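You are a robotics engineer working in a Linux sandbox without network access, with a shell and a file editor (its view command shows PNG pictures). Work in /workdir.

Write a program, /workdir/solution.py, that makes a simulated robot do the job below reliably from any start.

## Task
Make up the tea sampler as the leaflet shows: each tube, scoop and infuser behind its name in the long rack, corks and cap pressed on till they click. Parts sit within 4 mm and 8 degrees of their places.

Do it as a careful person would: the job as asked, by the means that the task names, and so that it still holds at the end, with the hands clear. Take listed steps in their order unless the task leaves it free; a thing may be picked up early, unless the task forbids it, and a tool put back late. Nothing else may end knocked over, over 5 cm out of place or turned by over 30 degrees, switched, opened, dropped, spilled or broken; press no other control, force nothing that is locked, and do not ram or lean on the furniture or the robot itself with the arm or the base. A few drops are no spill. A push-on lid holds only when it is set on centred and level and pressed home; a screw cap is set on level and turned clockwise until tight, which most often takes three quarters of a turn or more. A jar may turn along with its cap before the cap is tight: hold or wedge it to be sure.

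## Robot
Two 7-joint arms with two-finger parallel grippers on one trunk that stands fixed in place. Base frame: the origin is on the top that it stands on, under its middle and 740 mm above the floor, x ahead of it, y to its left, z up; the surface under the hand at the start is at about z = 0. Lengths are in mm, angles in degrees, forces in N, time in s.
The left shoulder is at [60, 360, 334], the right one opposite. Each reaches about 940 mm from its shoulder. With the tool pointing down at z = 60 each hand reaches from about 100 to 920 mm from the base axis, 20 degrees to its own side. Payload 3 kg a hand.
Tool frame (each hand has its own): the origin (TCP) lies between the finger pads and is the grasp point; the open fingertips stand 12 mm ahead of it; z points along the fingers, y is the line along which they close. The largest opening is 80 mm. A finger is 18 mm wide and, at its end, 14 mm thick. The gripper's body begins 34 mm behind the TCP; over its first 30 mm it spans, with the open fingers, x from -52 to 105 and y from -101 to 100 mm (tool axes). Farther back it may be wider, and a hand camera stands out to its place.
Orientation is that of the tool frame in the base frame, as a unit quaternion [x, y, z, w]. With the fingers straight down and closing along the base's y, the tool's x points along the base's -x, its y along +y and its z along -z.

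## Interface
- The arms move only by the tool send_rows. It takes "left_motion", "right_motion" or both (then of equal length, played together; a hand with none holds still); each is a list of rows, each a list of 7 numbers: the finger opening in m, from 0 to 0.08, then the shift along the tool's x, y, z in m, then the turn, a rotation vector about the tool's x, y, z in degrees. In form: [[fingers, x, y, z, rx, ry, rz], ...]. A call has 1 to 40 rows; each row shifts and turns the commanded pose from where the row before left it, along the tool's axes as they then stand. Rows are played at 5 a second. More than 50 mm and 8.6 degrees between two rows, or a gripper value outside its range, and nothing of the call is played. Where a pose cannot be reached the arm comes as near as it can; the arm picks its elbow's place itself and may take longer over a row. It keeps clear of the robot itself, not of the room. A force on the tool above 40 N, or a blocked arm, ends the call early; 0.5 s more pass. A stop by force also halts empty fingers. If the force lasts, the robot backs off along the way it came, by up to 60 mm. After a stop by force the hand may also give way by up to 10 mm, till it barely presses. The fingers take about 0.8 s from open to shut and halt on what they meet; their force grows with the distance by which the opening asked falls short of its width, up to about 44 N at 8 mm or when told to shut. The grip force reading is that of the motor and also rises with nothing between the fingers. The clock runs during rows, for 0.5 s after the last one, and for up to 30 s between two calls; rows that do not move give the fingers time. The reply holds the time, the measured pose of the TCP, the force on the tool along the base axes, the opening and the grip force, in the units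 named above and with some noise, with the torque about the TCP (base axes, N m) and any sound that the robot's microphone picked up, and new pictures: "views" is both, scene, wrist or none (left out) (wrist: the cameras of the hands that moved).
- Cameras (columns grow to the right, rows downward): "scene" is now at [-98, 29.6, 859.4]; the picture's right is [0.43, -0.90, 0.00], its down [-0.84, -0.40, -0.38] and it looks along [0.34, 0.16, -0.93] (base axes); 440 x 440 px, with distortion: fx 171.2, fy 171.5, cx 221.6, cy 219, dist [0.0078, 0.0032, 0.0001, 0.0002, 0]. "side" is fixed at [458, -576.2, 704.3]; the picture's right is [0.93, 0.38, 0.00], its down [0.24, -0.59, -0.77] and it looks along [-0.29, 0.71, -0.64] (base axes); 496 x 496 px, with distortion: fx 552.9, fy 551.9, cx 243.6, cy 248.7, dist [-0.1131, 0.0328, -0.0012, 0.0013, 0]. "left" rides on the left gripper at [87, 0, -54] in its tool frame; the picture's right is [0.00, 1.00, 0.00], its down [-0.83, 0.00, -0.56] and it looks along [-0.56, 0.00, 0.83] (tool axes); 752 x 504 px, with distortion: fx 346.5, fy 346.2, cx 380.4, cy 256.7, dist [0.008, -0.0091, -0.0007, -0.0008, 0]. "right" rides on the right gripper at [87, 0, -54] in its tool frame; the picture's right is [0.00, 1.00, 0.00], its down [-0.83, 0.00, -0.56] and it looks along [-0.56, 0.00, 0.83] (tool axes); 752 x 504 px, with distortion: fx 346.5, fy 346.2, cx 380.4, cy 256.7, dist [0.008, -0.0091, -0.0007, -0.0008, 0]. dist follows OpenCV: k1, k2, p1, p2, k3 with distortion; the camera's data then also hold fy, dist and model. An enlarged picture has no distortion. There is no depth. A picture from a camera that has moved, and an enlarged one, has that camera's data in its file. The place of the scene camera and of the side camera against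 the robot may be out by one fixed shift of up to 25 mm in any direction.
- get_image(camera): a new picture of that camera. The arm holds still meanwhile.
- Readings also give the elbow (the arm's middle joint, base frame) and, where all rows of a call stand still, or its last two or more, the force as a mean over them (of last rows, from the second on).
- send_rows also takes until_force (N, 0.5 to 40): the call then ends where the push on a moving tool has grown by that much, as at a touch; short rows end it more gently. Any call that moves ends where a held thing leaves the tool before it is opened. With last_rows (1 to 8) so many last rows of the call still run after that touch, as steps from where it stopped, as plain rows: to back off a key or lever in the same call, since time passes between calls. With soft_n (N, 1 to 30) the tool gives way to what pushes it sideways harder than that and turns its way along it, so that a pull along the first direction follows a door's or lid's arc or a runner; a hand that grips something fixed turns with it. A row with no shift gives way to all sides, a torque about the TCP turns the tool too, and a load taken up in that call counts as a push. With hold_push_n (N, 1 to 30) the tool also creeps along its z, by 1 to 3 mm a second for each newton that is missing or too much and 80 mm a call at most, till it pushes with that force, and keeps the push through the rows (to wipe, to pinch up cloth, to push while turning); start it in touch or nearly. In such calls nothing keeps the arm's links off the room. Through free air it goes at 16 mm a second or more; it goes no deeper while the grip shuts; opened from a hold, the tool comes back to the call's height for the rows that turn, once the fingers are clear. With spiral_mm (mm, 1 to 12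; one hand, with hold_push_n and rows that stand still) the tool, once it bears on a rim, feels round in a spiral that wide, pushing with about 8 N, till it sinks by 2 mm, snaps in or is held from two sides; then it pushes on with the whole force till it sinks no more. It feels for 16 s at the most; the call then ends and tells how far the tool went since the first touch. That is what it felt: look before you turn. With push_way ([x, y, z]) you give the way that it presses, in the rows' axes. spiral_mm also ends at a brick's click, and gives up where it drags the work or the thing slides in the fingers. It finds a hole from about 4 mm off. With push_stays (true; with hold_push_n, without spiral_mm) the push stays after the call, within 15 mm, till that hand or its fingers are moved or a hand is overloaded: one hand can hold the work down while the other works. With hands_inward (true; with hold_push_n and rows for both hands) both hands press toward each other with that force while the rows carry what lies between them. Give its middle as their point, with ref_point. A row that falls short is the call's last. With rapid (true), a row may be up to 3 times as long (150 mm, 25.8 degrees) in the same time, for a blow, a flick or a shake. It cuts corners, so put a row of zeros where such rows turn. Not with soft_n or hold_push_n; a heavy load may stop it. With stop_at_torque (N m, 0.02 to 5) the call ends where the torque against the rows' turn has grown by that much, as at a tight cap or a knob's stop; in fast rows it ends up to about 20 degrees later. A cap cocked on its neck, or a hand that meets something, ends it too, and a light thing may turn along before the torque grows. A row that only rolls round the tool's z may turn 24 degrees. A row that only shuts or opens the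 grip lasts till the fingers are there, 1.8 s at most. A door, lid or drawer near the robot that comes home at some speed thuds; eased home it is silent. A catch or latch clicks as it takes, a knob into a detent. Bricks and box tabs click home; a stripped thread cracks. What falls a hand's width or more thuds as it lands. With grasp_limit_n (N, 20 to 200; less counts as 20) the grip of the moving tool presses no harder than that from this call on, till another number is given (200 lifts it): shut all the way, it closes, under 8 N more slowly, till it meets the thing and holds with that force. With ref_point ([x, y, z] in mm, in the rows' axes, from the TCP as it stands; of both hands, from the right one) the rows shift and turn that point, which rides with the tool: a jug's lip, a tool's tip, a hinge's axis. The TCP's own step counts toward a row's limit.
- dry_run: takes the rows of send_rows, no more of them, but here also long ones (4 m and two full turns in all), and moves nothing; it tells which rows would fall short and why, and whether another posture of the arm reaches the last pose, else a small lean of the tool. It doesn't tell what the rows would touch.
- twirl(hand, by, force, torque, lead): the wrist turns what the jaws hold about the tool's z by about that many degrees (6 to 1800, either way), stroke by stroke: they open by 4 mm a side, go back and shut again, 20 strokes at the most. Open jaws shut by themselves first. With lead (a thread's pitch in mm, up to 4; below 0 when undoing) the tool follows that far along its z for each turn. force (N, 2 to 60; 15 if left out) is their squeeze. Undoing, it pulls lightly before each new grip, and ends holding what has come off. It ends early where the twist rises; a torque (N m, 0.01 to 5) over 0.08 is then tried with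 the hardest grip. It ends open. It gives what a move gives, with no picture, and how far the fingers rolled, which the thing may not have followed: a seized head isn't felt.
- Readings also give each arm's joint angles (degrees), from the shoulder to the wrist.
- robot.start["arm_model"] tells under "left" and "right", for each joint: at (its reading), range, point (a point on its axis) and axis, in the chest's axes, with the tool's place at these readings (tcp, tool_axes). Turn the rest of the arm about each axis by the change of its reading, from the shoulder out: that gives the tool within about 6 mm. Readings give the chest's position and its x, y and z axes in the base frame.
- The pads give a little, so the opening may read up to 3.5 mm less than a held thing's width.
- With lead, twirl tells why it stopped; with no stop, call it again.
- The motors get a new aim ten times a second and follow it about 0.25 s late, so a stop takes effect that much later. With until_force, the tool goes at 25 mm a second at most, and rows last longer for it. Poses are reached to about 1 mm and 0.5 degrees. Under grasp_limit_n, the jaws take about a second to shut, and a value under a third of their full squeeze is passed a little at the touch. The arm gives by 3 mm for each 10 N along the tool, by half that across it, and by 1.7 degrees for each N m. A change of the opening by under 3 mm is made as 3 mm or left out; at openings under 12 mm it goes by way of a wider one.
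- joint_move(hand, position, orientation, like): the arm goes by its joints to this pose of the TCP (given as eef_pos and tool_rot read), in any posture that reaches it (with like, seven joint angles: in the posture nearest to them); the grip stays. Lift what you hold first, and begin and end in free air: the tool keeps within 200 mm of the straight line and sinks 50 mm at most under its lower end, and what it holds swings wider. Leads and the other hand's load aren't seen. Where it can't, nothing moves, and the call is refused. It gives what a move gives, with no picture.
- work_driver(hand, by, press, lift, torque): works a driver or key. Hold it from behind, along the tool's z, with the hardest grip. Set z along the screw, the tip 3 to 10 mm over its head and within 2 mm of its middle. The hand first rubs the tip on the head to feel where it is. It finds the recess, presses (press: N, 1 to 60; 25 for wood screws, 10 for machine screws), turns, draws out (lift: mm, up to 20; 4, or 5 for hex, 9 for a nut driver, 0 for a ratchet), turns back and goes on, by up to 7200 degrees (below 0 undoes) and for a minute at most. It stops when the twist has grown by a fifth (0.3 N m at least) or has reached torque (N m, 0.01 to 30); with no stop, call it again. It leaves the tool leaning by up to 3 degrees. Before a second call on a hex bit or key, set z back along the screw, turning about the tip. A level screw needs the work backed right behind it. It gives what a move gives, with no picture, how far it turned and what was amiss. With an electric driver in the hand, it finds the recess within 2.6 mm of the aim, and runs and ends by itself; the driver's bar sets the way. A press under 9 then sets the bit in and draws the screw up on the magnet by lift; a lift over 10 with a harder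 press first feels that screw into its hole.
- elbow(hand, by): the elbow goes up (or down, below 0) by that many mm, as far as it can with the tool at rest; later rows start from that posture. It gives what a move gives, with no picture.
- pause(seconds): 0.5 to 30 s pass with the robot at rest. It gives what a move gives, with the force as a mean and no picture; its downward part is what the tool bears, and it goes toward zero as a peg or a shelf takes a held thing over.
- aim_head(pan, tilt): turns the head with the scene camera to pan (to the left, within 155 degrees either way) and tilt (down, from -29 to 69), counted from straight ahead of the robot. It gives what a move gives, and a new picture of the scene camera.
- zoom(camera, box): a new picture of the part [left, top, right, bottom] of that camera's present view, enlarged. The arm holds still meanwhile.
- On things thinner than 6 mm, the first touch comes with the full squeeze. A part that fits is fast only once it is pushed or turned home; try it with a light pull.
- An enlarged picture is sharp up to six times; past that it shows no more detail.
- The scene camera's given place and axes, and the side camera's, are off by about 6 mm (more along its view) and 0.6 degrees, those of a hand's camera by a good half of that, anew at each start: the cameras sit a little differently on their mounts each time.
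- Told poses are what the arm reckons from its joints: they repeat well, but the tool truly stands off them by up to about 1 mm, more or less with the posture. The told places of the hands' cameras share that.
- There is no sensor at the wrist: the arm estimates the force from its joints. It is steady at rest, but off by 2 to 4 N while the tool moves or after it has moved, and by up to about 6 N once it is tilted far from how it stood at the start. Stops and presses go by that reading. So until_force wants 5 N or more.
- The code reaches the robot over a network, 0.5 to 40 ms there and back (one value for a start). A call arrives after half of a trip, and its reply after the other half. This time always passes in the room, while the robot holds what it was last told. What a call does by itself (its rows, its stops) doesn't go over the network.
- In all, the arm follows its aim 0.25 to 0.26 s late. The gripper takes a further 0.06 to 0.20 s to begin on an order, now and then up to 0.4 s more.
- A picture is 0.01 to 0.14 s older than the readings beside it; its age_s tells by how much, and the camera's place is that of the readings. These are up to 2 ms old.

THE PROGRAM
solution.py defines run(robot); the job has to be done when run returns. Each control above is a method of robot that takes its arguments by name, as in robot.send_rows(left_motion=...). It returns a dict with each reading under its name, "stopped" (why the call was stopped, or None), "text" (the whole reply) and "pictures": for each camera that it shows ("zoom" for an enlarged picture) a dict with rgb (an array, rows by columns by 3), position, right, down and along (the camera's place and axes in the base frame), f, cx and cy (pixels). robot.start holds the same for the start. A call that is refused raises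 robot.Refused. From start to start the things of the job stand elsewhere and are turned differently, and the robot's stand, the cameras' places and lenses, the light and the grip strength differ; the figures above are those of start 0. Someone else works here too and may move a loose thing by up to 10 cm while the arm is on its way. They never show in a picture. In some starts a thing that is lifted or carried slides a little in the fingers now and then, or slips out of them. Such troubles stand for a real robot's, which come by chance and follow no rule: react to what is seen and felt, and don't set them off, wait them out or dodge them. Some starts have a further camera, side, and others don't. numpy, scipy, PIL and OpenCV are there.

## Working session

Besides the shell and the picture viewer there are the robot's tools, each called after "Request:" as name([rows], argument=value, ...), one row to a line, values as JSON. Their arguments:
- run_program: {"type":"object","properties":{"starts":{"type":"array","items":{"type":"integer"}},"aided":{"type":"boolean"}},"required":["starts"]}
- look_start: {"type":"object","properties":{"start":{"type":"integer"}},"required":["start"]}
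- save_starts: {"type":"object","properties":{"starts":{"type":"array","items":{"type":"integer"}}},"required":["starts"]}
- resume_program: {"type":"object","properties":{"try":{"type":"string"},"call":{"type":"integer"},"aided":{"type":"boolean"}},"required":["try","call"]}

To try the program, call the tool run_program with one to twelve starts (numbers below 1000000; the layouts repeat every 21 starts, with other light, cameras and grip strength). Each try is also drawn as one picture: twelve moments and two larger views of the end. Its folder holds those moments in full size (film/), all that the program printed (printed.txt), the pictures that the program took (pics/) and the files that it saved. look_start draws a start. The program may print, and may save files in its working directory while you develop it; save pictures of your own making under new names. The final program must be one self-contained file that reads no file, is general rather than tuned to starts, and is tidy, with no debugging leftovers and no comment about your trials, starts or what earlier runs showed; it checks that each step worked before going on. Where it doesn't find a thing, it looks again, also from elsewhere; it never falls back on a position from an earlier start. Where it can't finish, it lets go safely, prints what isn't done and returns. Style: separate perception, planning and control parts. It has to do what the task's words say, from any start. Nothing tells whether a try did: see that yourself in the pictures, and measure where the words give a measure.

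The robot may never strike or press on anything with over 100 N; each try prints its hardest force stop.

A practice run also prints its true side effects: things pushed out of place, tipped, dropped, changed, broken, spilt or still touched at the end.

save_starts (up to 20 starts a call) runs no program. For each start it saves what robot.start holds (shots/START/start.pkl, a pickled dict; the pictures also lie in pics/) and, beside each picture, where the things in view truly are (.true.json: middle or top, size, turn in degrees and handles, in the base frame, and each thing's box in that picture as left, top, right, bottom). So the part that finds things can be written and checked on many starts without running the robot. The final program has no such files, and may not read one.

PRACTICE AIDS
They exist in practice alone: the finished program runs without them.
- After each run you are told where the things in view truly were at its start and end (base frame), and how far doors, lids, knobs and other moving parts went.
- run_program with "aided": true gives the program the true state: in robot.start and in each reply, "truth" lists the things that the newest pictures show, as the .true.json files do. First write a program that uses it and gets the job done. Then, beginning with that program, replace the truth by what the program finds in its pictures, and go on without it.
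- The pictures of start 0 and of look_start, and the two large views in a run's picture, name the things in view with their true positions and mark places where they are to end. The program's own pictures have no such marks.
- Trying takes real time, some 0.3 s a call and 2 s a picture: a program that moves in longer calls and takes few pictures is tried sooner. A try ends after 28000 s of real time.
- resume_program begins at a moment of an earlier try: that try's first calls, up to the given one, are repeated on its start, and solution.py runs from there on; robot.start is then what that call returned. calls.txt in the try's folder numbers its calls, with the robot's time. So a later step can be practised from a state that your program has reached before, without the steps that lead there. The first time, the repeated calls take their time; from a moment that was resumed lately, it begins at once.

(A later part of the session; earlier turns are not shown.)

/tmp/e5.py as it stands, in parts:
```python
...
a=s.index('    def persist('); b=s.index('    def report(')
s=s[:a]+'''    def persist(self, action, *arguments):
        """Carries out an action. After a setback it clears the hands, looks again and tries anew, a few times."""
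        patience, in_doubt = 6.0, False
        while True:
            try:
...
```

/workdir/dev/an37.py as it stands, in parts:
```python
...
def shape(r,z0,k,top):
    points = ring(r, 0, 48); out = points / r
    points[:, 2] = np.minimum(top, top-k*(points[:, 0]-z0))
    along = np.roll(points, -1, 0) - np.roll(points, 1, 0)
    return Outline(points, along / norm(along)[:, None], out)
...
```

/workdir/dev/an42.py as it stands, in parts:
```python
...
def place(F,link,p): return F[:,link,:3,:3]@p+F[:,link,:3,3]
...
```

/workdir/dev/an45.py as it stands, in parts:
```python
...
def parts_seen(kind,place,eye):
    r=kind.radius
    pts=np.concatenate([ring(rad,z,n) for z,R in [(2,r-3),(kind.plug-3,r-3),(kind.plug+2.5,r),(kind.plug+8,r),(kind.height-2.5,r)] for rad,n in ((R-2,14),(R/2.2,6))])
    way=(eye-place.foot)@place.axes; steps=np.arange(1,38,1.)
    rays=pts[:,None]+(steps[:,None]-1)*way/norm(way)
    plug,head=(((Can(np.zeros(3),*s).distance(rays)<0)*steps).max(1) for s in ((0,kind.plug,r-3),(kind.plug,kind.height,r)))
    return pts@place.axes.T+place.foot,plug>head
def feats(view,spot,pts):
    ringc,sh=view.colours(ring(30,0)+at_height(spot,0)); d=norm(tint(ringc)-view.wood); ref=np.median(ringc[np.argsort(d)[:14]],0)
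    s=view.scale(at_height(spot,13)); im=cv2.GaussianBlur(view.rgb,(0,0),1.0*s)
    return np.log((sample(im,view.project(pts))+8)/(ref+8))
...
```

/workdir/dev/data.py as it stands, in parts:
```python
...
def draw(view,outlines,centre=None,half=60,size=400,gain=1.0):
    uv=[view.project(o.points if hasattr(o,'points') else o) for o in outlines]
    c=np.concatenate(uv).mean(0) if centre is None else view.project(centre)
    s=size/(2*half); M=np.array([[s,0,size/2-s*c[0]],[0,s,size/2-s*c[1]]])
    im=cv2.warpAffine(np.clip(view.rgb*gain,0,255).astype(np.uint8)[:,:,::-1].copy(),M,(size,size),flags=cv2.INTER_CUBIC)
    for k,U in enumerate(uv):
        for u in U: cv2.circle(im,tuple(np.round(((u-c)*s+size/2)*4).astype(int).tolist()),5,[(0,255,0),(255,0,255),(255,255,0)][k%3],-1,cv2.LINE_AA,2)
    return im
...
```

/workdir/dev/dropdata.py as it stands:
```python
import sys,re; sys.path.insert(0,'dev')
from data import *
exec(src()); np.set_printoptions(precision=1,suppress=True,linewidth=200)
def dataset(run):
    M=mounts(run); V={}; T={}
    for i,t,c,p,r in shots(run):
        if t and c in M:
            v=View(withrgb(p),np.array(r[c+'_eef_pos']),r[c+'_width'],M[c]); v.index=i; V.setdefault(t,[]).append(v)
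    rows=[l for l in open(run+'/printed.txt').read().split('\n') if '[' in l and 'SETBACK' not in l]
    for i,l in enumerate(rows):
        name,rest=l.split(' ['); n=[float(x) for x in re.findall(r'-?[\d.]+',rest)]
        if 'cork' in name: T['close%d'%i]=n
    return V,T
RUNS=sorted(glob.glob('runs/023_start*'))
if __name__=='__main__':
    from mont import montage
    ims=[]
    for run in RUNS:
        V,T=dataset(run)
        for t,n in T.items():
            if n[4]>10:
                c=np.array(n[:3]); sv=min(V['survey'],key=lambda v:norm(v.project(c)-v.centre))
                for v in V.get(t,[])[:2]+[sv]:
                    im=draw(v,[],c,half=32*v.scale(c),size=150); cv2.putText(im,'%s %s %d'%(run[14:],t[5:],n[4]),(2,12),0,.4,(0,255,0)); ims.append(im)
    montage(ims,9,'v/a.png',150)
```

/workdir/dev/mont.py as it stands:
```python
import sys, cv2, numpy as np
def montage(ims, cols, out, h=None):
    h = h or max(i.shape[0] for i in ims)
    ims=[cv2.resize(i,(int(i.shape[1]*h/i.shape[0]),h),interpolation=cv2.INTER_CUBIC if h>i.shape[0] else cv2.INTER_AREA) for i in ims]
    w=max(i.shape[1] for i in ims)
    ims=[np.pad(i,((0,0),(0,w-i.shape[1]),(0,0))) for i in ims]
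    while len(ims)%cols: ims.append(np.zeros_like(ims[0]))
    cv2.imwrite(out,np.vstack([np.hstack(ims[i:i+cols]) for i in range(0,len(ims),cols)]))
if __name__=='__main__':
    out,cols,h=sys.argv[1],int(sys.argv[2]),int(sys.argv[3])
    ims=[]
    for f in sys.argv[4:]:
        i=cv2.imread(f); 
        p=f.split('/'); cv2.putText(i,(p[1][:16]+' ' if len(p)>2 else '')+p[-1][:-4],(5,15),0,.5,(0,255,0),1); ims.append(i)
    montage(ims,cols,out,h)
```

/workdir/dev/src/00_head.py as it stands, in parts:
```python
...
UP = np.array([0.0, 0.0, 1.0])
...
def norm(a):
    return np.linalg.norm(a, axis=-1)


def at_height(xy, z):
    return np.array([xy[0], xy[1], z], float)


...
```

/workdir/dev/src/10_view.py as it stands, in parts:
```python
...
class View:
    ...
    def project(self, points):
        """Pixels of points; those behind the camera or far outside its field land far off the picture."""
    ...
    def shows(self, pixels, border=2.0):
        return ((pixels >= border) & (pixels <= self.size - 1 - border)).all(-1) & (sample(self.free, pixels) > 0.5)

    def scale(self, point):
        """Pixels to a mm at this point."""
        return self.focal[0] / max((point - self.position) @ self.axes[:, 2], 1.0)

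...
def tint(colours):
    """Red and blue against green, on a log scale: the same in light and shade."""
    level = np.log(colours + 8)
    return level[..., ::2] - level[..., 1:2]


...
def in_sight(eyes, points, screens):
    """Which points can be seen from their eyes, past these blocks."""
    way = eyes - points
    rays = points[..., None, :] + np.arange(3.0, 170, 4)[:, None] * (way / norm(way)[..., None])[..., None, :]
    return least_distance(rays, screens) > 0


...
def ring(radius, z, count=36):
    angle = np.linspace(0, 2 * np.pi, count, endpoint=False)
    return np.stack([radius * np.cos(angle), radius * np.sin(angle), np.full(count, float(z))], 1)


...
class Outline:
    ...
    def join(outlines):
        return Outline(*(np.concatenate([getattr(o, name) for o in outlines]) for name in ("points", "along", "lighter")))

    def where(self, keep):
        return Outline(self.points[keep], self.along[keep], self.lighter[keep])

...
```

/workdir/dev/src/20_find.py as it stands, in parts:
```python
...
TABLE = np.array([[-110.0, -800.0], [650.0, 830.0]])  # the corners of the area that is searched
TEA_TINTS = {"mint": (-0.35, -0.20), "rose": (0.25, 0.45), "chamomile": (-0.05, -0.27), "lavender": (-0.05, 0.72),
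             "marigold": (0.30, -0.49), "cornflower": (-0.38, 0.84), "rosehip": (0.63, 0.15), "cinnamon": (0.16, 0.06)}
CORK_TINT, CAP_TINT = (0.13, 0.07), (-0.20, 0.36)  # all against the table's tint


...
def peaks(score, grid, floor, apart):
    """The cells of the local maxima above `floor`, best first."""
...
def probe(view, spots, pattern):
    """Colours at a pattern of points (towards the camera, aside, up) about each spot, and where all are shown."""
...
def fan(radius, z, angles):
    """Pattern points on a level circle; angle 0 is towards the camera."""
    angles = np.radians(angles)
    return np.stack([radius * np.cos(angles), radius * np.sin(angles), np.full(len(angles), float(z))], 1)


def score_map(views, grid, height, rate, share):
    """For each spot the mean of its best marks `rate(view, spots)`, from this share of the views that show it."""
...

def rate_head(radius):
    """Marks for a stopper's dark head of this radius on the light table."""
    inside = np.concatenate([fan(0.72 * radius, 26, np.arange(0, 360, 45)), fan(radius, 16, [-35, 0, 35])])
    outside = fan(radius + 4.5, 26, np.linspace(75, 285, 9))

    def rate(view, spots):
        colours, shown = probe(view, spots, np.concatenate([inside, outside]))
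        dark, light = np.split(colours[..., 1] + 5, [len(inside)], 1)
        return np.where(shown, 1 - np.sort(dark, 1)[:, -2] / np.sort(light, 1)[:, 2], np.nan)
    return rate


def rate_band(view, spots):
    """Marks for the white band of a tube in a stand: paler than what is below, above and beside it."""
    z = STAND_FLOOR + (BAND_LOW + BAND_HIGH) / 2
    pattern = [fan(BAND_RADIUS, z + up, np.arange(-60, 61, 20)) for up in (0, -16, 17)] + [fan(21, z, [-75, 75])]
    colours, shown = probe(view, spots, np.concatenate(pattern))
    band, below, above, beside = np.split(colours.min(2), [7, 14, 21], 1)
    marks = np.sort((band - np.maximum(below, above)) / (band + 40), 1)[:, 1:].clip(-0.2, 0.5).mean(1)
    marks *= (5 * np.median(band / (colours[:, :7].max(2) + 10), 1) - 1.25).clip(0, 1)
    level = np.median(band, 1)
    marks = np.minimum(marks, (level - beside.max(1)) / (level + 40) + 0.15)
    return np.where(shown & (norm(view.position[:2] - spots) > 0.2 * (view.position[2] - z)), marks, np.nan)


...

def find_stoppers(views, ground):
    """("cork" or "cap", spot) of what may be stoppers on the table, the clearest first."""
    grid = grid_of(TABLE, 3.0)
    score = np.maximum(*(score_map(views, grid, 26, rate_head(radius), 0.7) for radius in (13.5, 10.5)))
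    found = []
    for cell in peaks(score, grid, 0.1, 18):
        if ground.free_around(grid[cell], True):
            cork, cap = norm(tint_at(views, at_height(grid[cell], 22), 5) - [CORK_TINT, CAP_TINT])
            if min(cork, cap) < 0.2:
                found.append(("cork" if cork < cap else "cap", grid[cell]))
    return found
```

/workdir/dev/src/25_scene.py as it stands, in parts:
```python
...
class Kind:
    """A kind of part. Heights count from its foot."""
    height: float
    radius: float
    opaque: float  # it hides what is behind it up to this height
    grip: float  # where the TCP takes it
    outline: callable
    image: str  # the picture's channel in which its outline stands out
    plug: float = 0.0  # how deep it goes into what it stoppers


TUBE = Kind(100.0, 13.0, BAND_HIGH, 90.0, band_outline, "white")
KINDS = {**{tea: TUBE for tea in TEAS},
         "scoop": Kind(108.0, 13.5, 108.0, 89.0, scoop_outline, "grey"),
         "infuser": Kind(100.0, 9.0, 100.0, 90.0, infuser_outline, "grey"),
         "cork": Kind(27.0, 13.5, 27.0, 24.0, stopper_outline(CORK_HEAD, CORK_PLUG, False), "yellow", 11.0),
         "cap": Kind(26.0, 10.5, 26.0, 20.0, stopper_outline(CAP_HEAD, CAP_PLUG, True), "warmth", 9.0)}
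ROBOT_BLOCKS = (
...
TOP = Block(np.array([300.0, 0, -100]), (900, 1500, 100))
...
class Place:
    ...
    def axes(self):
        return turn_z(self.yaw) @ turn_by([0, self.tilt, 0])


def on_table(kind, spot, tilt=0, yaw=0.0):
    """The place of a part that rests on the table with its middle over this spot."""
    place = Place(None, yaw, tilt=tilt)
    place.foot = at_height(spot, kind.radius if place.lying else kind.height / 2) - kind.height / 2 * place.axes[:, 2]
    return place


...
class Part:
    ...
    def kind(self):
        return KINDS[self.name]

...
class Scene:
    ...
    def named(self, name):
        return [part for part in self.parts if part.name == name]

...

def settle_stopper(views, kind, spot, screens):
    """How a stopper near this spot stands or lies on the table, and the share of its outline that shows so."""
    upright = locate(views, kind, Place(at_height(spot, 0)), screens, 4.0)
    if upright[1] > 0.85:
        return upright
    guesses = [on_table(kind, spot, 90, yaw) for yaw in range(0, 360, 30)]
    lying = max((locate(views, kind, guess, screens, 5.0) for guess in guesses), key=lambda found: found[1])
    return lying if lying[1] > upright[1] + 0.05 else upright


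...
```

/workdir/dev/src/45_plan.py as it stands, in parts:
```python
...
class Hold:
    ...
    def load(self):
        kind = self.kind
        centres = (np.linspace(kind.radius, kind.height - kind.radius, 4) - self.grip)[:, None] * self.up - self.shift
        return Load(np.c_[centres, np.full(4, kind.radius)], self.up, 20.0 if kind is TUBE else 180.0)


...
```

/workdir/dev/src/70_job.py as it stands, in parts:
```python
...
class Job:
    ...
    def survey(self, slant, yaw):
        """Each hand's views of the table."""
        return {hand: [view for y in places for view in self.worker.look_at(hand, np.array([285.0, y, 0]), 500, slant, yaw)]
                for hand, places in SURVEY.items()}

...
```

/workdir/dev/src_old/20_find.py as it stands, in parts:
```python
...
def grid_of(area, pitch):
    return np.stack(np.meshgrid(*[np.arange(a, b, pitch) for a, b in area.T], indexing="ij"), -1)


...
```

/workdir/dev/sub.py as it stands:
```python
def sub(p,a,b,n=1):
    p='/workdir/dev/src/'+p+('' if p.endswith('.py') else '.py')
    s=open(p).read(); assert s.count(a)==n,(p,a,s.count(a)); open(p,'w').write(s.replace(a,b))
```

View /workdir/v/a.png

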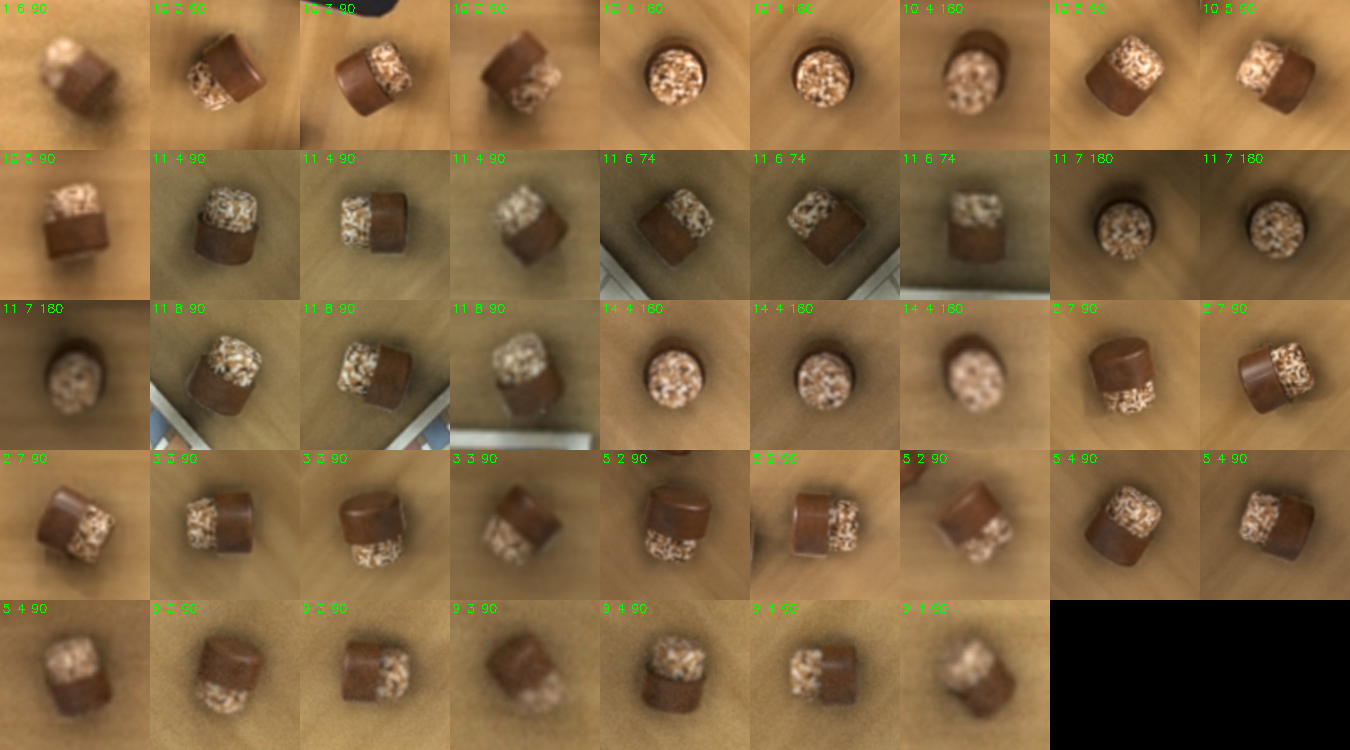

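```bash
cd /workdir && export OMP_NUM_THREADS=1 && cat > dev/an46.py <<'E'
import sys; sys.path.insert(0,'dev')
from an45 import *
from mont import montage
K=KINDS['cap']; ims=[]
for n in range(21,42):
    V,T,pose=survey(globals(),n); sc=pickle.load(open('dev/sd%d.pkl'%n,'rb')); p=sc.named('cap')[0]
    p.place.tilt=90*p.place.__dict__.pop('lying'); c=p.middle; F=[];L=[]
    vs=sorted([v for v in V if v.shows(v.project(c),15)],key=lambda v:-v.scale(c))[:3]
    for v in vs:
        pts,l=parts_seen(K,p.place,v.position); F.append(feats(v,c,pts)); L.append(l)
    ims.append(draw(vs[0],[],c,half=32*vs[0].scale(c),size=150))
    F,L=np.concatenate(F),np.concatenate(L)
    def st(X):
        if not len(X): return ''
        Y=np.c_[X[:,1],X[:,0]-X[:,1],X[:,2]-X[:,1]]
        return ' '.join('%d/%d/%d'%tuple(100*np.percentile(y,[10,50,90])) for y in Y.T)
    print(n,p.place.tilt,st(F[~L]),'|',st(F[L]))
montage(ims,7,'v/a.png',150)
E
timeout 500 python3 dev/an46.py
```

```text
21 0 -132/-103/-51 -20/-11/-1 9/24/39 | -157/-140/-96 0/1/7 -4/-2/6
22 0 -126/-95/-61 -19/-13/-4 14/30/38 | 
23 0 -124/-92/-70 -20/-13/-3 14/29/39 | -119/-99/-72 0/1/3 -2/0/2
24 0 -126/-90/-60 -22/-15/-8 18/29/38 | -135/-117/-102 -5/0/0 -3/2/8
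25 90 -135/-107/-47 -20/-14/-3 10/31/38 | -140/-103/-53 -19/-9/0 4/22/36
26 0 -144/-114/-60 -20/-8/-1 6/22/39 | -160/-129/-74 -1/1/3 -7/4/8
27 0 -138/-97/-64 -19/-13/-3 15/32/39 | 
28 90 -133/-103/-37 -19/-15/-4 14/32/37 | -123/-92/-65 -6/1/4 -5/3/21
29 0 -123/-87/-61 -21/-16/-5 17/33/40 | 
30 0 -110/-82/-66 -22/-16/-7 19/32/39 | -91/-89/-87 -4/-3/-1 7/8/9
31 0 -115/-87/-64 -21/-15/-6 15/31/38 | 
32 0 -131/-89/-63 -20/-14/-3 11/30/39 | -129/-120/-98 0/2/4 -16/-5/0
33 0 -130/-97/-74 -22/-15/-3 12/29/37 | -105/-104/-99 2/3/5 -10/-7/0
34 0 -119/-84/-65 -21/-16/-5 16/34/40 | 
35 0 -136/-100/-65 -20/-12/-1 7/29/40 | -114/-114/-114 1/1/1 4/4/4
36 90 -126/-101/-66 -20/-14/-4 15/31/37 | -131/-91/-66 -18/-13/-3 11/29/37
37 90 -111/-87/-70 -22/-16/-9 19/31/36 | -112/-84/-47 -22/-16/-4 12/29/38
38 0 -118/-92/-69 -22/-15/-6 14/29/39 | -93/-87/-82 -2/-2/-2 4/6/7
39 0 -112/-82/-68 -23/-16/-9 18/31/39 | -111/-108/-78 -6/-2/-2 -7/0/7
40 0 -120/-89/-57 -21/-15/-6 18/33/41 | -123/-121/-104 1/5/5 -6/-4/0
41 0 -115/-83/-61 -21/-15/-6 18/34/39 | 
```

View /workdir/v/a.png

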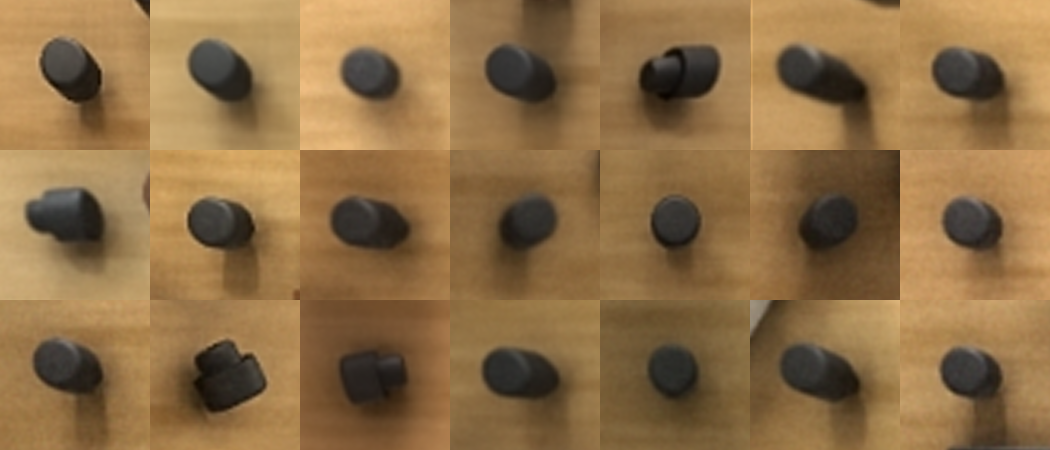

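```bash
cd /workdir && export OMP_NUM_THREADS=1 && cp -r dev/src dev/src_bak9 && python3 - <<'E'
import sys; sys.path.insert(0,'dev')
from sub import sub
s=open('dev/src/20_find.py').read()
a=s.index('def rate_head('); b=s.index('def rate_band(')
s=s[:a]+'''def rate_blob(view, spots):
    """Marks for something of a stopper's size, standing or lying, whose tint is not the table's."""
    inside = np.concatenate([fan(3, 14, [0, 120, 240]), fan(7.5, 14, np.arange(0, 360, 40))])
    colours, shown = probe(view, spots, np.concatenate([inside, fan(25, 14, np.arange(0, 360, 30))]))
    within, around = np.split(np.minimum(norm(tint(colours) - view.wood) / 0.14, 1), [len(inside)], 1)
    return np.where(shown, within.mean(1) - around.mean(1), np.nan)


'''+s[b:]
a=s.index('def find_stoppers(')
s=s[:a]+'''def find_blobs(views):
    """Spots on the table where stoppers may be, the clearest first."""
    grid = grid_of(TABLE, 3.0)
    score = ndimage.gaussian_filter(score_map(views, grid, 14, rate_blob, 0.7), 1.0)
    return [grid[cell] for cell in peaks(score, grid, 0.25, 18)]


def shades_around(view, spot, grid):
    """A plan, half way up a stopper, of brightness and tint against the table's round this spot; and where it is shown."""
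    table, shown = view.colours(ring(32, 0) + at_height(spot, 0))
    table = np.median(table[np.argsort(norm(tint(table) - view.wood) + ~shown)[:12]], 0)
    colours, shown = view.plan(np.kron(grid, np.ones((2, 2, 1))) * 0 + grid_of(np.array([grid[0, 0], grid[-1, -1] + 1.5]), 1.0) + spot, 13.0)
    colours, shown = ndimage.gaussian_filter(colours, (1.2, 1.2, 0))[::2, ::2], shown[::2, ::2]
    return np.dstack([np.log((colours[..., 1] + 8) / (table[1] + 8)), tint(colours) - tint(table)]), shown


def resemblance(shades, shade):
    """1 where the shades are like this one, -1 where they are like the table's, 0 where they are like neither."""
    def unlike(other):
        return np.minimum(norm((shades - other) / ([0.22, 0.035, 0.045] + 0.12 * np.abs(other))) ** 2 / 12, 1)
    return (unlike(TABLE_SHADE) - unlike(np.array(shade))).astype(np.float32)
'''
s=s.replace('''CORK_TINT, CAP_TINT = (0.13, 0.07), (-0.20, 0.36)  # all against the table's tint
''','''TABLE_SHADE = np.array([-0.15, 0.0, 0.0])  # brightness and tint close beside a thing
''').replace('''"cinnamon": (0.16, 0.06)}
''','''"cinnamon": (0.16, 0.06)}
''').replace('TEA_TINTS = {','''# Tints and shades count against the table's.
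TEA_TINTS = {''')
s=s.replace('''def shades_around(view, spot, grid):
    """A plan, half way up a stopper, of brightness and tint against the table's round this spot; and where it is shown."""''','''def shades_around(view, spot):
    """Brightness and tint on the PATCH about this spot, against the table's there; and where they are shown."""''')
s=s.replace('''view.plan(np.kron(grid, np.ones((2, 2, 1))) * 0 + grid_of(np.array([grid[0, 0], grid[-1, -1] + 1.5]), 1.0) + spot, 13.0)''','''view.plan(grid_of(PATCH + spot[:2], 1.0), PATCH_HEIGHT)''')
s=s.replace('''TABLE_SHADE =''','''PATCH, PATCH_HEIGHT = np.array([[-40.0, -40], [40.5, 40.5]]), 13.0  # the plan in which a stopper's colours are read
TABLE_SHADE =''')
open('dev/src/20_find.py','w').write(s)
sub('25_scene','''    plug: float = 0.0  # how deep it goes into what it stoppers
''','''    plug: float = 0.0  # how deep it goes into what it stoppers
    shades: tuple = ()  # of a stopper's head and plug
''')
sub('25_scene','''False), "yellow", 11.0),''','''False), "yellow", 11.0,
                      ((-0.65, 0.12, 0.03), (0.03, -0.01, 0.16))),''')
sub('25_scene','''True), "warmth", 9.0)}''','''True), "warmth", 9.0,
                     ((-0.95, -0.14, 0.30), (-0.95, -0.14, 0.30)))}''')
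s=open('dev/src/25_scene.py').read()
a=s.index('def settle_stopper(')
s=s[:a]+'''def head_and_plug(kind, place, eye):
    """Where on a plan about a stopper at this place its head shows from the eye, and where its plug."""
    plan = np.pad(grid_of(0.75 * PATCH, 2.0), ((0, 0), (0, 0), (0, 1)), constant_values=PATCH_HEIGHT)
    heights = np.arange(0.75, kind.height + 1, 1.5)
    way = (eye - PATCH_HEIGHT * UP) / (eye[2] - PATCH_HEIGHT)
    rays = (plan[:, :, None] + (heights - PATCH_HEIGHT)[:, None] * way - place.foot) @ place.axes
    out, along = np.hypot(rays[..., 0], rays[..., 1]), rays[..., 2]
    head = (heights * ((out < kind.radius) & (along > kind.plug) & (along < kind.height))).max(-1)
    plug = (heights * ((out < kind.radius - 3) & (along > 0) & (along < kind.plug + 1))).max(-1)
    return (head > plug).astype(np.float32), (plug > head).astype(np.float32)


def likenesses(views, kind, spot, screens):
    """For each way a stopper can rest, the place near the spot that fits the colours best, and how well (1 at most)."""
    places = [on_table(kind, (0, 0), *rest) for rest in [(0, 0), (180, 0)] + [(90, yaw) for yaw in range(0, 360, 20)]]
    grid, middle = grid_of(PATCH, 2.0), at_height(spot, PATCH_HEIGHT)
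    fit, area = np.zeros((len(places),) + grid.shape[:2]), 1e-6
    for view in views:
        shades, shown = shades_around(view, spot)
        if shown[16:25, 16:25].all() and in_sight(view.position, middle[None] + 7 * UP, screens)[0]:
            signs = [resemblance(shades, shade) * shown for shade in kind.shades]
            masks = [head_and_plug(kind, place, view.position - at_height(spot, 0)) for place in places]
            weight = view.scale(middle) * (view.position[2] - PATCH_HEIGHT) / norm(view.position - middle)
            fit += weight * np.array([sum(cv2.filter2D(sign, -1, mask) for sign, mask in zip(signs, pair)) for pair in masks])
            area += weight * np.sum(masks) / len(places)
    fit = np.where(norm(grid) < 13, fit / area, -1).reshape(len(places), -1)
    return [(on_table(kind, spot[:2] + grid.reshape(-1, 2)[row.argmax()], place.tilt, place.yaw), row.max())
            for place, row in zip(places, fit)]


'''+s[a:]
open('dev/src/25_scene.py','w').write(s)
E
cat > dev/an47.py <<'E'
import sys,time; sys.path.insert(0,'dev')
from dropdata import *
for run in RUNS:
    V,T=dataset(run); vs=V['survey']; t0=time.time(); B=find_blobs(vs); t1=time.time()
    print(run,len(B),round(t1-t0,1))
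    for i,spot in enumerate(B):
        tr=[n for n in T.values() if norm(spot-n[:2])<20]
        out=[]
        for name in ('cork','cap'):
            L=likenesses(vs,KINDS[name],spot,[TOP]); b=[L[0],L[1],max(L[2:],key=lambda e:e[1])]; out.append(b)
        m=max(e[1] for b in out for e in b)
        if m>0.15 or tr:
            e=max((e for b in out for e in b),key=lambda e:e[1]); c=e[0].foot+e[0].axes[:,2]*13.5
            print('  ',i,spot.astype(int),*[[int(100*e[1]) for e in b] for b in out],(tr[0][4],(c[:2]-tr[0][:2]).round().tolist()) if tr else '')
    print('   missed',[n for n in T.values() if all(norm(s-n[:2])>20 for s in B)],round(time.time()-t1))
E
timeout 570 python3 dev/an47.py
```

```text
runs/023_start1 64 1.4
   0 [184 -26] [59, 7, 39] [0, -4, -9] 
   1 [400 154] [59, 10, 43] [0, -4, -10] (0.0, [0.0, 1.0])
   2 [145 151] [58, 17, 43] [0, -1, -5] (0.0, [1.0, -1.0])
   3 [133 238] [31, 25, 54] [-2, -1, -3] (90.0, [0.0, 1.0])
   4 [361 -47] [58, 9, 39] [-1, -4, -9] 
   5 [  76 -233] [-13, 0, -2] [46, 49, 48] 
   6 [397 -80] [-13, 37, 2] [-17, -13, -21] 
   7 [229 304] [60, 12, 42] [0, -2, -4] (0.0, [2.0, 0.0])
   8 [ 232 -176] [29, 15, 35] [75, 76, 89] 
   11 [ 232 -458] [31, 17, 29] [0, 0, 0] 
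   16 [472 394] [40, 7, 36] [-4, -6, -11] (0.0, [1.0, 1.0])
   17 [232 175] [24, 13, 30] [78, 78, 91] 
   18 [292 250] [15, -1, 10] [-12, -12, -13] 
   20 [304 175] [43, 18, 47] [55, 58, 68] 
   25 [331 403] [15, 13, 15] [2, 2, 3] 
   27 [232 121] [33, 18, 40] [79, 78, 93] 
   29 [ 229 -542] [24, 15, 25] [0, 0, 0] 
   30 [229 -20] [29, 18, 37] [74, 75, 89] 
   31 [232  73] [30, 16, 36] [76, 76, 88] 
   32 [ 283 -266] [18, 0, 11] [-4, -4, -2] 
   33 [229 -56] [27, 16, 35] [77, 77, 91] 
   36 [ 229 -128] [29, 16, 36] [78, 77, 92] 
   37 [ 229 -104] [29, 16, 35] [77, 77, 92] 
   42 [ 229 -614] [55, 19, 46] [0, 0, 0] 
   43 [232  16] [29, 15, 33] [76, 75, 89] 
   49 [ 229 -674] [18, 36, 36] [0, 0, 1] 
   54 [ 289 -176] [50, 14, 42] [48, 51, 61] 
   55 [268 181] [36, 10, 29] [-5, -4, 2] 
   60 [46 -2] [0, 0, 1] [48, 48, 56] 
   61 [154 502] [3, 4, 6] [21, 21, 22] 
   missed [] 14
runs/023_start10 59 1.4
   0 [139 -74] [29, 26, 53] [-5, -4, -4] (90.0, [-1.0, -1.0])
   1 [ 121 -146] [48, 8, 41] [0, -3, -6] 
   2 [142 235] [61, 14, 47] [0, -2, -6] (0.0, [0.0, -1.0])
   3 [ 532 -275] [-1, 46, 12] [-8, -6, -12] (180.0, [-2.0, -1.0])
   4 [ 277 -251] [58, 11, 37] [0, -2, -5] 
   5 [124 181] [59, 13, 44] [0, -2, -5] (0.0, [1.0, 0.0])
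   6 [ 148 -248] [-15, -9, -8] [49, 40, 30] 
   7 [ 79 -77] [22, 23, 37] [-5, -7, -11] (90.0, [0.0, 0.0])
   8 [  34 -122] [20, 25, 34] [-1, 0, -3] 
   9 [220 148] [17, 8, 22] [72, 74, 89] 
   10 [ 283 -197] [19, 11, 25] [76, 78, 95] 
   11 [ 352 -188] [53, 23, 55] [48, 51, 62] 
   12 [ 232 -506] [39, 17, 36] [0, 0, 0] 
   19 [289 160] [43, 18, 46] [58, 59, 71] 
   26 [ 229 -590] [20, 13, 21] [0, 0, 0] 
   27 [ 274 -149] [27, 17, 34] [77, 78, 93] 
   32 [226 109] [24, 11, 30] [72, 75, 88] 
   33 [262 -83] [24, 12, 29] [77, 78, 93] 
   35 [ 271 -122] [34, 16, 39] [77, 78, 94] 
   36 [232  73] [25, 12, 32] [77, 78, 94] 
   37 [334 -77] [45, 21, 45] [51, 52, 63] 
   39 [46 -2] [0, 0, 1] [46, 46, 53] 
   40 [ 229 -668] [43, 12, 36] [-2, -2, -1] 
   41 [283 379] [30, 9, 23] [-2, -3, -3] 
   44 [325 -26] [51, 23, 49] [49, 51, 62] 
   47 [241  37] [28, 12, 33] [76, 77, 92] 
   49 [256 -47] [30, 16, 36] [74, 75, 90] 
   53 [ 31 -38] [0, 0, 1] [53, 52, 61] 
   54 [310  55] [50, 22, 50] [49, 51, 62] 
   56 [307  76] [49, 22, 50] [48, 50, 61] 
   57 [382 454] [18, 17, 26] [14, 17, 19] 
   58 [463 -86] [0, 2, 5] [16, 11, 17] 
   missed [] 13
runs/023_start11 67 1.2
   0 [133 241] [60, 12, 48] [0, -2, -6] 
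   1 [ 235 -101] [58, 10, 41] [0, -2, -5] 
   2 [376 556] [28, 14, 62] [-4, -4, -4] (90.0, [-1.0, 2.0])
   3 [364 301] [56, 9, 42] [0, -3, -8] (0.0, [-1.0, 1.0])
   4 [439   1] [-10, 39, 6] [-12, -8, -16] (180.0, [0.0, 0.0])
   5 [451 526] [27, 17, 64] [-5, -6, -4] (90.0, [0.0, 2.0])
   6 [451 412] [30, 4, 52] [-11, -12, -14] (74.0, [-2.0, 0.0])
   7 [ 16 235] [-10, 20, 11] [-23, -21, -24] 
   8 [226 118] [19, 13, 26] [40, 40, 50] 
   9 [ 232 -386] [7, 1, 18] [-7, -4, -4] 
   10 [220 496] [36, 16, 45] [76, 77, 89] 
   11 [ 232 -161] [33, 17, 37] [-1, 0, 0] 
   13 [202 148] [30, 13, 36] [74, 75, 89] 
   16 [232 748] [7, 16, 17] [8, 9, 11] 
   17 [289 493] [45, 22, 53] [65, 66, 76] 
   19 [ 514 -356] [0, 0, 1] [14, 14, 15] 
   21 [229 592] [16, 0, 13] [-9, -9, -10] 
   22 [  67 -272] [0, 0, 2] [10, 11, 15] 
   24 [271 142] [40, 17, 44] [63, 64, 76] 
   25 [ 235 -518] [0, 0, 3] [70, 68, 82] 
   29 [ 268 -482] [0, 0, 0] [63, 64, 78] 
   30 [ 229 -242] [25, 11, 22] [0, 0, 0] 
   31 [217 445] [42, 18, 46] [77, 76, 89] 
   32 [ 409 -548] [0, 0, 1] [61, 62, 70] 
   36 [46 -5] [0, 0, 1] [50, 50, 58] 
   37 [ 235 -599] [0, 1, 3] [72, 74, 84] 
   38 [ 364 -482] [0, 2, 2] [68, 69, 86] 
   39 [208 268] [39, 19, 44] [74, 73, 86] 
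   40 [322 739] [0, -1, 2] [11, 12, 15] 
   41 [211 340] [41, 20, 47] [71, 72, 85] 
   42 [214 385] [41, 20, 47] [73, 72, 86] 
   44 [202 193] [29, 17, 37] [75, 75, 88] 
   48 [ 274 -155] [19, 10, 20] [0, 0, 0] 
   50 [346 802] [20, 11, 20] [18, 18, 22] 
   51 [ 31 -38] [0, 0, 2] [52, 52, 60] 
   52 [ 511 -482] [1, 0, 1] [35, 32, 41] 
   55 [280 316] [46, 21, 45] [68, 68, 78] 
   56 [283 346] [46, 21, 48] [63, 63, 76] 
   57 [ 229 -323] [41, 9, 31] [-3, -4, -5] 
   58 [382 802] [26, 14, 26] [17, 17, 20] 
   64 [487 331] [0, 0, 2] [17, 11, 19] 
   65 [160 802] [11, 10, 16] [0, 0, 0] 
   66 [ 61 802] [0, 4, 2] [18, 17, 19] 
   missed [] 13
runs/023_start14 57 1.3
   0 [142  25] [61, 9, 41] [0, -4, -10] (0.0, [-1.0, 0.0])
   1 [ 409 -221] [61, 12, 46] [0, -3, -8] (0.0, [-1.0, 1.0])
   2 [442 181] [-3, 49, 12] [-8, -5, -11] (180.0, [0.0, 1.0])
   3 [ 418 -101] [53, 11, 44] [-1, -3, -10] 
   4 [ 139 -185] [-16, -6, -6] [45, 50, 55] 
   5 [436 -32] [48, 12, 43] [-2, -5, -11] 
   6 [397 460] [62, 11, 45] [0, -2, -5] (0.0, [-1.0, 1.0])
   7 [  28 -176] [37, 20, 43] [0, -3, -5] 
   9 [ 232 -140] [21, 11, 28] [77, 77, 92] 
   10 [364 193] [50, 23, 53] [39, 44, 51] 
   11 [ 226 -257] [25, 5, 18] [0, 0, 4] 
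   12 [295 205] [17, 11, 22] [78, 79, 95] 
   14 [217 277] [20, 2, 15] [-5, -5, -5] 
   15 [460 349] [42, 11, 35] [0, -3, -6] (0.0, [0.0, 1.0])
   16 [517 283] [1, 17, 13] [1, 0, 1] 
   19 [ 232 -683] [13, 12, 32] [-4, -2, -1] 
   23 [  67 -272] [0, 0, 2] [10, 12, 15] 
   25 [ 229 -467] [38, 22, 38] [0, 0, 0] 
   30 [ 289 -155] [52, 20, 46] [45, 48, 56] 
   31 [283 151] [20, 8, 26] [80, 79, 96] 
   33 [ 229 -542] [17, 12, 19] [0, 0, 0] 
   39 [ 229 -611] [41, 11, 30] [0, 0, 0] 
   40 [289 427] [18, 6, 16] [0, 0, 0] 
   42 [337  55] [48, 23, 45] [49, 51, 59] 
   43 [355 142] [58, 28, 56] [36, 37, 47] 
   46 [256   1] [28, 17, 35] [72, 72, 87] 
   47 [46 -2] [0, 0, 1] [49, 49, 57] 
   53 [ 31 -35] [0, 0, 2] [55, 55, 63] 
   54 [163 502] [5, 5, 8] [14, 14, 15] 
   missed [] 12
runs/023_start2 79 1.2
   0 [421 190] [62, 11, 44] [0, -3, -7] (0.0, [0.0, 0.0])
   1 [172 193] [61, 16, 41] [0, -2, -6] (0.0, [1.0, 0.0])
   2 [463 -23] [53, 9, 44] [-1, -4, -9] 
   3 [400 271] [55, 5, 38] [0, -4, -9] (0.0, [1.0, 1.0])
   4 [463 409] [49, 7, 42] [0, -4, -8] 
   5 [151 451] [62, 16, 42] [0, -1, -4] (0.0, [0.0, -1.0])
   6 [163  70] [32, 31, 49] [-3, -3, -6] (90.0, [1.0, 1.0])
   7 [ 109 -239] [33, 36, 50] [-2, -2, -5] 
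   8 [ 130 -110] [-15, -3, -2] [35, 40, 30] 
   9 [ 229 -257] [40, 17, 39] [0, 0, 0] 
   11 [ 232 -488] [33, 8, 41] [-4, -3, -3] 
   13 [349  49] [44, 18, 44] [42, 48, 57] 
   14 [280  46] [16, 9, 20] [80, 79, 95] 
   15 [ 250 -203] [24, 11, 22] [-2, -2, -2] 
   18 [334 400] [55, 25, 56] [43, 46, 57] 
   19 [ 511 -455] [1, 0, 2] [18, 18, 21] 
   22 [268 -47] [26, 9, 22] [-2, -1, 0] 
   24 [ 259 -107] [22, 7, 21] [-8, -9, -8] 
   27 [ 235 -611] [0, 0, 2] [79, 75, 87] 
   28 [ 268 -578] [0, 0, 0] [70, 70, 82] 
   31 [271 394] [45, 17, 50] [75, 75, 89] 
   32 [ 229 -344] [27, 13, 26] [0, 0, 0] 
   33 [328 622] [27, 10, 26] [0, 0, 3] 
   35 [ 229 -413] [47, 13, 34] [-2, -2, -2] 
   41 [ 253 -164] [32, 10, 25] [-4, -4, -4] 
   43 [ 295 -569] [0, 1, 2] [72, 73, 85] 
   44 [274 172] [20, 11, 26] [81, 81, 95] 
   48 [271 211] [21, 16, 27] [80, 80, 94] 
   49 [ 28 -38] [0, 0, 2] [50, 49, 56] 
   51 [ 391 -608] [0, 0, 1] [70, 70, 78] 
   53 [ 361 -578] [3, 4, 6] [77, 77, 91] 
   54 [346 175] [52, 25, 50] [43, 44, 54] 
   55 [ 403 -677] [0, 0, 1] [50, 56, 62] 
   56 [271 289] [27, 12, 32] [80, 80, 94] 
   57 [349 112] [45, 26, 47] [44, 46, 55] 
   59 [340 295] [55, 26, 51] [41, 43, 52] 
   61 [ 511 -545] [1, 0, 2] [42, 34, 41] 
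   62 [349  88] [48, 26, 48] [45, 47, 56] 
   63 [343 256] [50, 25, 49] [39, 40, 50] 
   65 [160 706] [0, 1, 2] [15, 14, 17] 
   69 [367 706] [9, 7, 14] [17, 17, 22] 
   71 [337 364] [51, 24, 49] [45, 47, 57] 
   73 [46 -5] [0, 0, 1] [49, 49, 56] 
   75 [28 37] [0, 0, 1] [60, 60, 69] 
   missed [] 15
runs/023_start3 75 1.1
   0 [397 202] [27, 23, 51] [-8, -8, -11] (90.0, [0.0, -2.0])
   1 [427 517] [51, 9, 43] [0, -3, -5] (0.0, [0.0, 0.0])
   2 [160 268] [56, 7, 40] [0, -4, -9] 
   3 [97 79] [47, 9, 44] [0, -4, -9] (0.0, [1.0, -1.0])
   4 [379 109] [57, 8, 40] [0, -1, -5] (0.0, [0.0, 0.0])
   5 [151 139] [61, 14, 41] [0, -2, -3] 
   6 [529 556] [48, 9, 39] [0, -3, -4] (0.0, [1.0, -1.0])
   7 [ 46 226] [39, 14, 40] [0, 0, -2] 
   9 [130 721] [11, 13, 22] [8, 8, 12] 
   10 [ 232 -161] [35, 16, 35] [0, 0, 0] 
   12 [ 232 -389] [14, 3, 22] [-5, -3, -3] 
   13 [223 490] [27, 15, 36] [80, 81, 94] 
   14 [226 142] [26, 12, 34] [75, 76, 90] 
   15 [268 -95] [23, 7, 20] [-5, -5, -5] 
   16 [505 454] [0, 16, 13] [2, 3, 5] 
   21 [55 13] [0, 0, 0] [68, 65, 76] 
   22 [ 514 -356] [1, 0, 1] [21, 19, 25] 
   23 [295 493] [46, 23, 52] [61, 61, 72] 
   25 [289 142] [51, 17, 44] [59, 62, 74] 
   26 [157 562] [19, 0, 16] [-6, -6, -5] 
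   30 [268  61] [23, 6, 20] [0, 0, 1] 
   32 [139 652] [18, 14, 18] [5, 8, 13] 
   33 [223 310] [31, 15, 38] [78, 78, 91] 
   34 [ 241 -506] [1, 1, 1] [74, 71, 86] 
   36 [223 274] [30, 17, 37] [79, 79, 91] 
   39 [223 454] [32, 16, 39] [81, 80, 93] 
   40 [223 424] [31, 17, 38] [78, 79, 91] 
   43 [ 406 -545] [0, 0, 1] [57, 59, 69] 
   44 [ 229 -245] [32, 16, 30] [0, 0, 0] 
   46 [ 277 -479] [0, 0, 0] [63, 63, 74] 
   47 [ 391 -506] [0, 0, 1] [67, 69, 82] 
   48 [172 724] [33, 13, 26] [0, 0, 0] 
   50 [223 199] [26, 15, 33] [79, 80, 93] 
   52 [ 235 -599] [0, 0, 3] [75, 75, 85] 
   54 [ 514 -467] [0, 0, 0] [52, 50, 59] 
   55 [487 217] [1, 4, 6] [18, 13, 18] 
   56 [ 31 -38] [0, 0, 2] [53, 52, 60] 
   57 [295 289] [47, 23, 48] [61, 62, 73] 
   58 [295 313] [49, 23, 47] [62, 63, 73] 
   60 [ 574 -353] [1, 2, 3] [12, 12, 15] 
   62 [295 247] [30, 22, 35] [62, 63, 75] 
   65 [382 802] [33, 19, 33] [12, 12, 15] 
   67 [355 802] [31, 16, 30] [13, 12, 15] 
   69 [295 445] [43, 20, 43] [62, 62, 73] 
   70 [ 229 -311] [33, 7, 26] [-3, -4, -3] 
   73 [ 328 -155] [23, 4, 18] [-8, -8, -8] 
   missed [] 14
runs/023_start5 58 1.2
   0 [427 187] [56, 11, 42] [0, -4, -9] (0.0, [0.0, 1.0])
   1 [376  67] [21, 18, 57] [-8, -6, -6] (90.0, [-1.0, 1.0])
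   2 [139 -32] [62, 18, 46] [0, -1, -5] 
   3 [412 283] [40, 32, 62] [-3, -3, -4] (90.0, [0.0, -1.0])
   4 [355 160] [60, 12, 40] [0, -3, -8] (0.0, [-1.0, 1.0])
   5 [385 244] [29, 14, 63] [-8, -8, -7] 
   6 [88 67] [50, 14, 48] [0, -2, -7] (0.0, [0.0, -1.0])
   7 [  94 -155] [-15, 0, 0] [45, 51, 58] 
   8 [ 277 -272] [65, 17, 45] [0, -1, -2] 
   9 [202 250] [27, 14, 35] [76, 76, 89] 
   10 [ 223 -101] [33, 14, 38] [75, 77, 92] 
   12 [ 232 -635] [15, 7, 28] [-2, 0, 0] 
   13 [271 253] [45, 19, 48] [63, 64, 75] 
   15 [ 232 -407] [45, 23, 42] [0, 0, 0] 
   22 [ 319 -149] [18, 1, 14] [-6, -6, -6] 
   24 [286 499] [13, 12, 15] [12, 12, 14] 
   25 [286 -98] [51, 18, 45] [62, 63, 76] 
   28 [217 -41] [36, 18, 42] [77, 77, 92] 
   29 [ 388 -401] [21, 2, 14] [-6, -4, -4] 
   30 [ 229 -500] [21, 15, 26] [0, 0, 0] 
   32 [214  19] [33, 16, 38] [76, 76, 90] 
   33 [ 229 -476] [39, 17, 35] [0, 0, 0] 
   35 [46 -5] [0, 0, 1] [47, 47, 54] 
   38 [ 229 -563] [50, 15, 37] [0, 0, 0] 
   47 [ 28 -41] [0, 0, 4] [51, 50, 58] 
   48 [ 361 -143] [17, -5, 9] [-15, -14, -16] 
   55 [280 103] [42, 22, 44] [60, 61, 71] 
   57 [289 -35] [33, 18, 37] [63, 64, 76] 
   missed [] 13
runs/023_start9 68 1.3
   0 [394 220] [34, 29, 58] [-6, -4, -7] (90.0, [0.0, 0.0])
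   1 [454 -38] [27, 18, 50] [-8, -6, -10] 
   2 [148 166] [61, 15, 43] [0, -2, -7] (0.0, [1.0, 0.0])
   3 [148 229] [59, 13, 41] [0, -2, -6] (0.0, [1.0, -1.0])
   4 [430  58] [-1, 48, 13] [-10, -7, -14] 
   5 [439 448] [29, 11, 56] [-10, -10, -12] (90.0, [1.0, 0.0])
   6 [196 -20] [-14, -5, -7] [49, 55, 50] 
   7 [361 373] [-6, 38, 8] [-15, -11, -18] 
   8 [46 79] [34, 21, 40] [2, 1, 1] (0.0, [-3.0, -1.0])
   10 [241  52] [19, 11, 26] [77, 78, 93] 
   11 [ 229 -257] [48, 20, 46] [0, 0, 0] 
   13 [ 229 -488] [29, 5, 33] [-3, -3, -3] 
   14 [493 394] [0, 17, 12] [0, 0, 2] 
   16 [247 -20] [15, -1, 12] [-9, -9, -10] 
   17 [ 259 -176] [21, 11, 19] [-3, -3, -4] 
   19 [ 511 -458] [1, 0, 1] [18, 16, 20] 
   21 [310  55] [38, 14, 41] [55, 59, 71] 
   22 [226 403] [27, 14, 36] [76, 76, 91] 
   23 [139 643] [25, 17, 30] [14, 16, 18] 
   24 [295 406] [53, 23, 54] [58, 58, 70] 
   29 [ 235 -614] [0, 0, 2] [80, 78, 88] 
   30 [ 229 -344] [21, 9, 19] [0, 0, 0] 
   32 [235 214] [36, 17, 41] [78, 78, 93] 
   33 [ 268 -578] [0, 0, 0] [67, 67, 78] 
   34 [178 652] [37, 9, 26] [-4, -4, -2] 
   36 [229 319] [30, 15, 39] [78, 78, 91] 
   41 [508 178] [1, 2, 5] [14, 8, 16] 
   42 [ 391 -611] [0, 0, 1] [70, 70, 77] 
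   44 [ 361 -578] [1, 2, 4] [77, 77, 90] 
   47 [ 28 -38] [0, 0, 1] [52, 52, 59] 
   49 [ 229 -413] [40, 9, 28] [-2, -2, -3] 
   50 [238 133] [34, 18, 40] [79, 79, 93] 
   51 [ 511 -575] [1, 0, 1] [53, 51, 58] 
   52 [247 -83] [18, 6, 18] [-9, -10, -11] 
   55 [358 706] [22, 13, 24] [15, 15, 20] 
   56 [139 583] [25, 16, 23] [0, 0, 0] 
   59 [46 -5] [0, 0, 2] [49, 50, 57] 
   60 [178 706] [8, 23, 21] [14, 12, 17] 
   64 [ 400 -680] [0, 1, 2] [49, 54, 59] 
   65 [304 235] [52, 23, 51] [54, 55, 66] 
   67 [ 67 706] [2, 13, 13] [12, 13, 17] 
   missed [] 14
```

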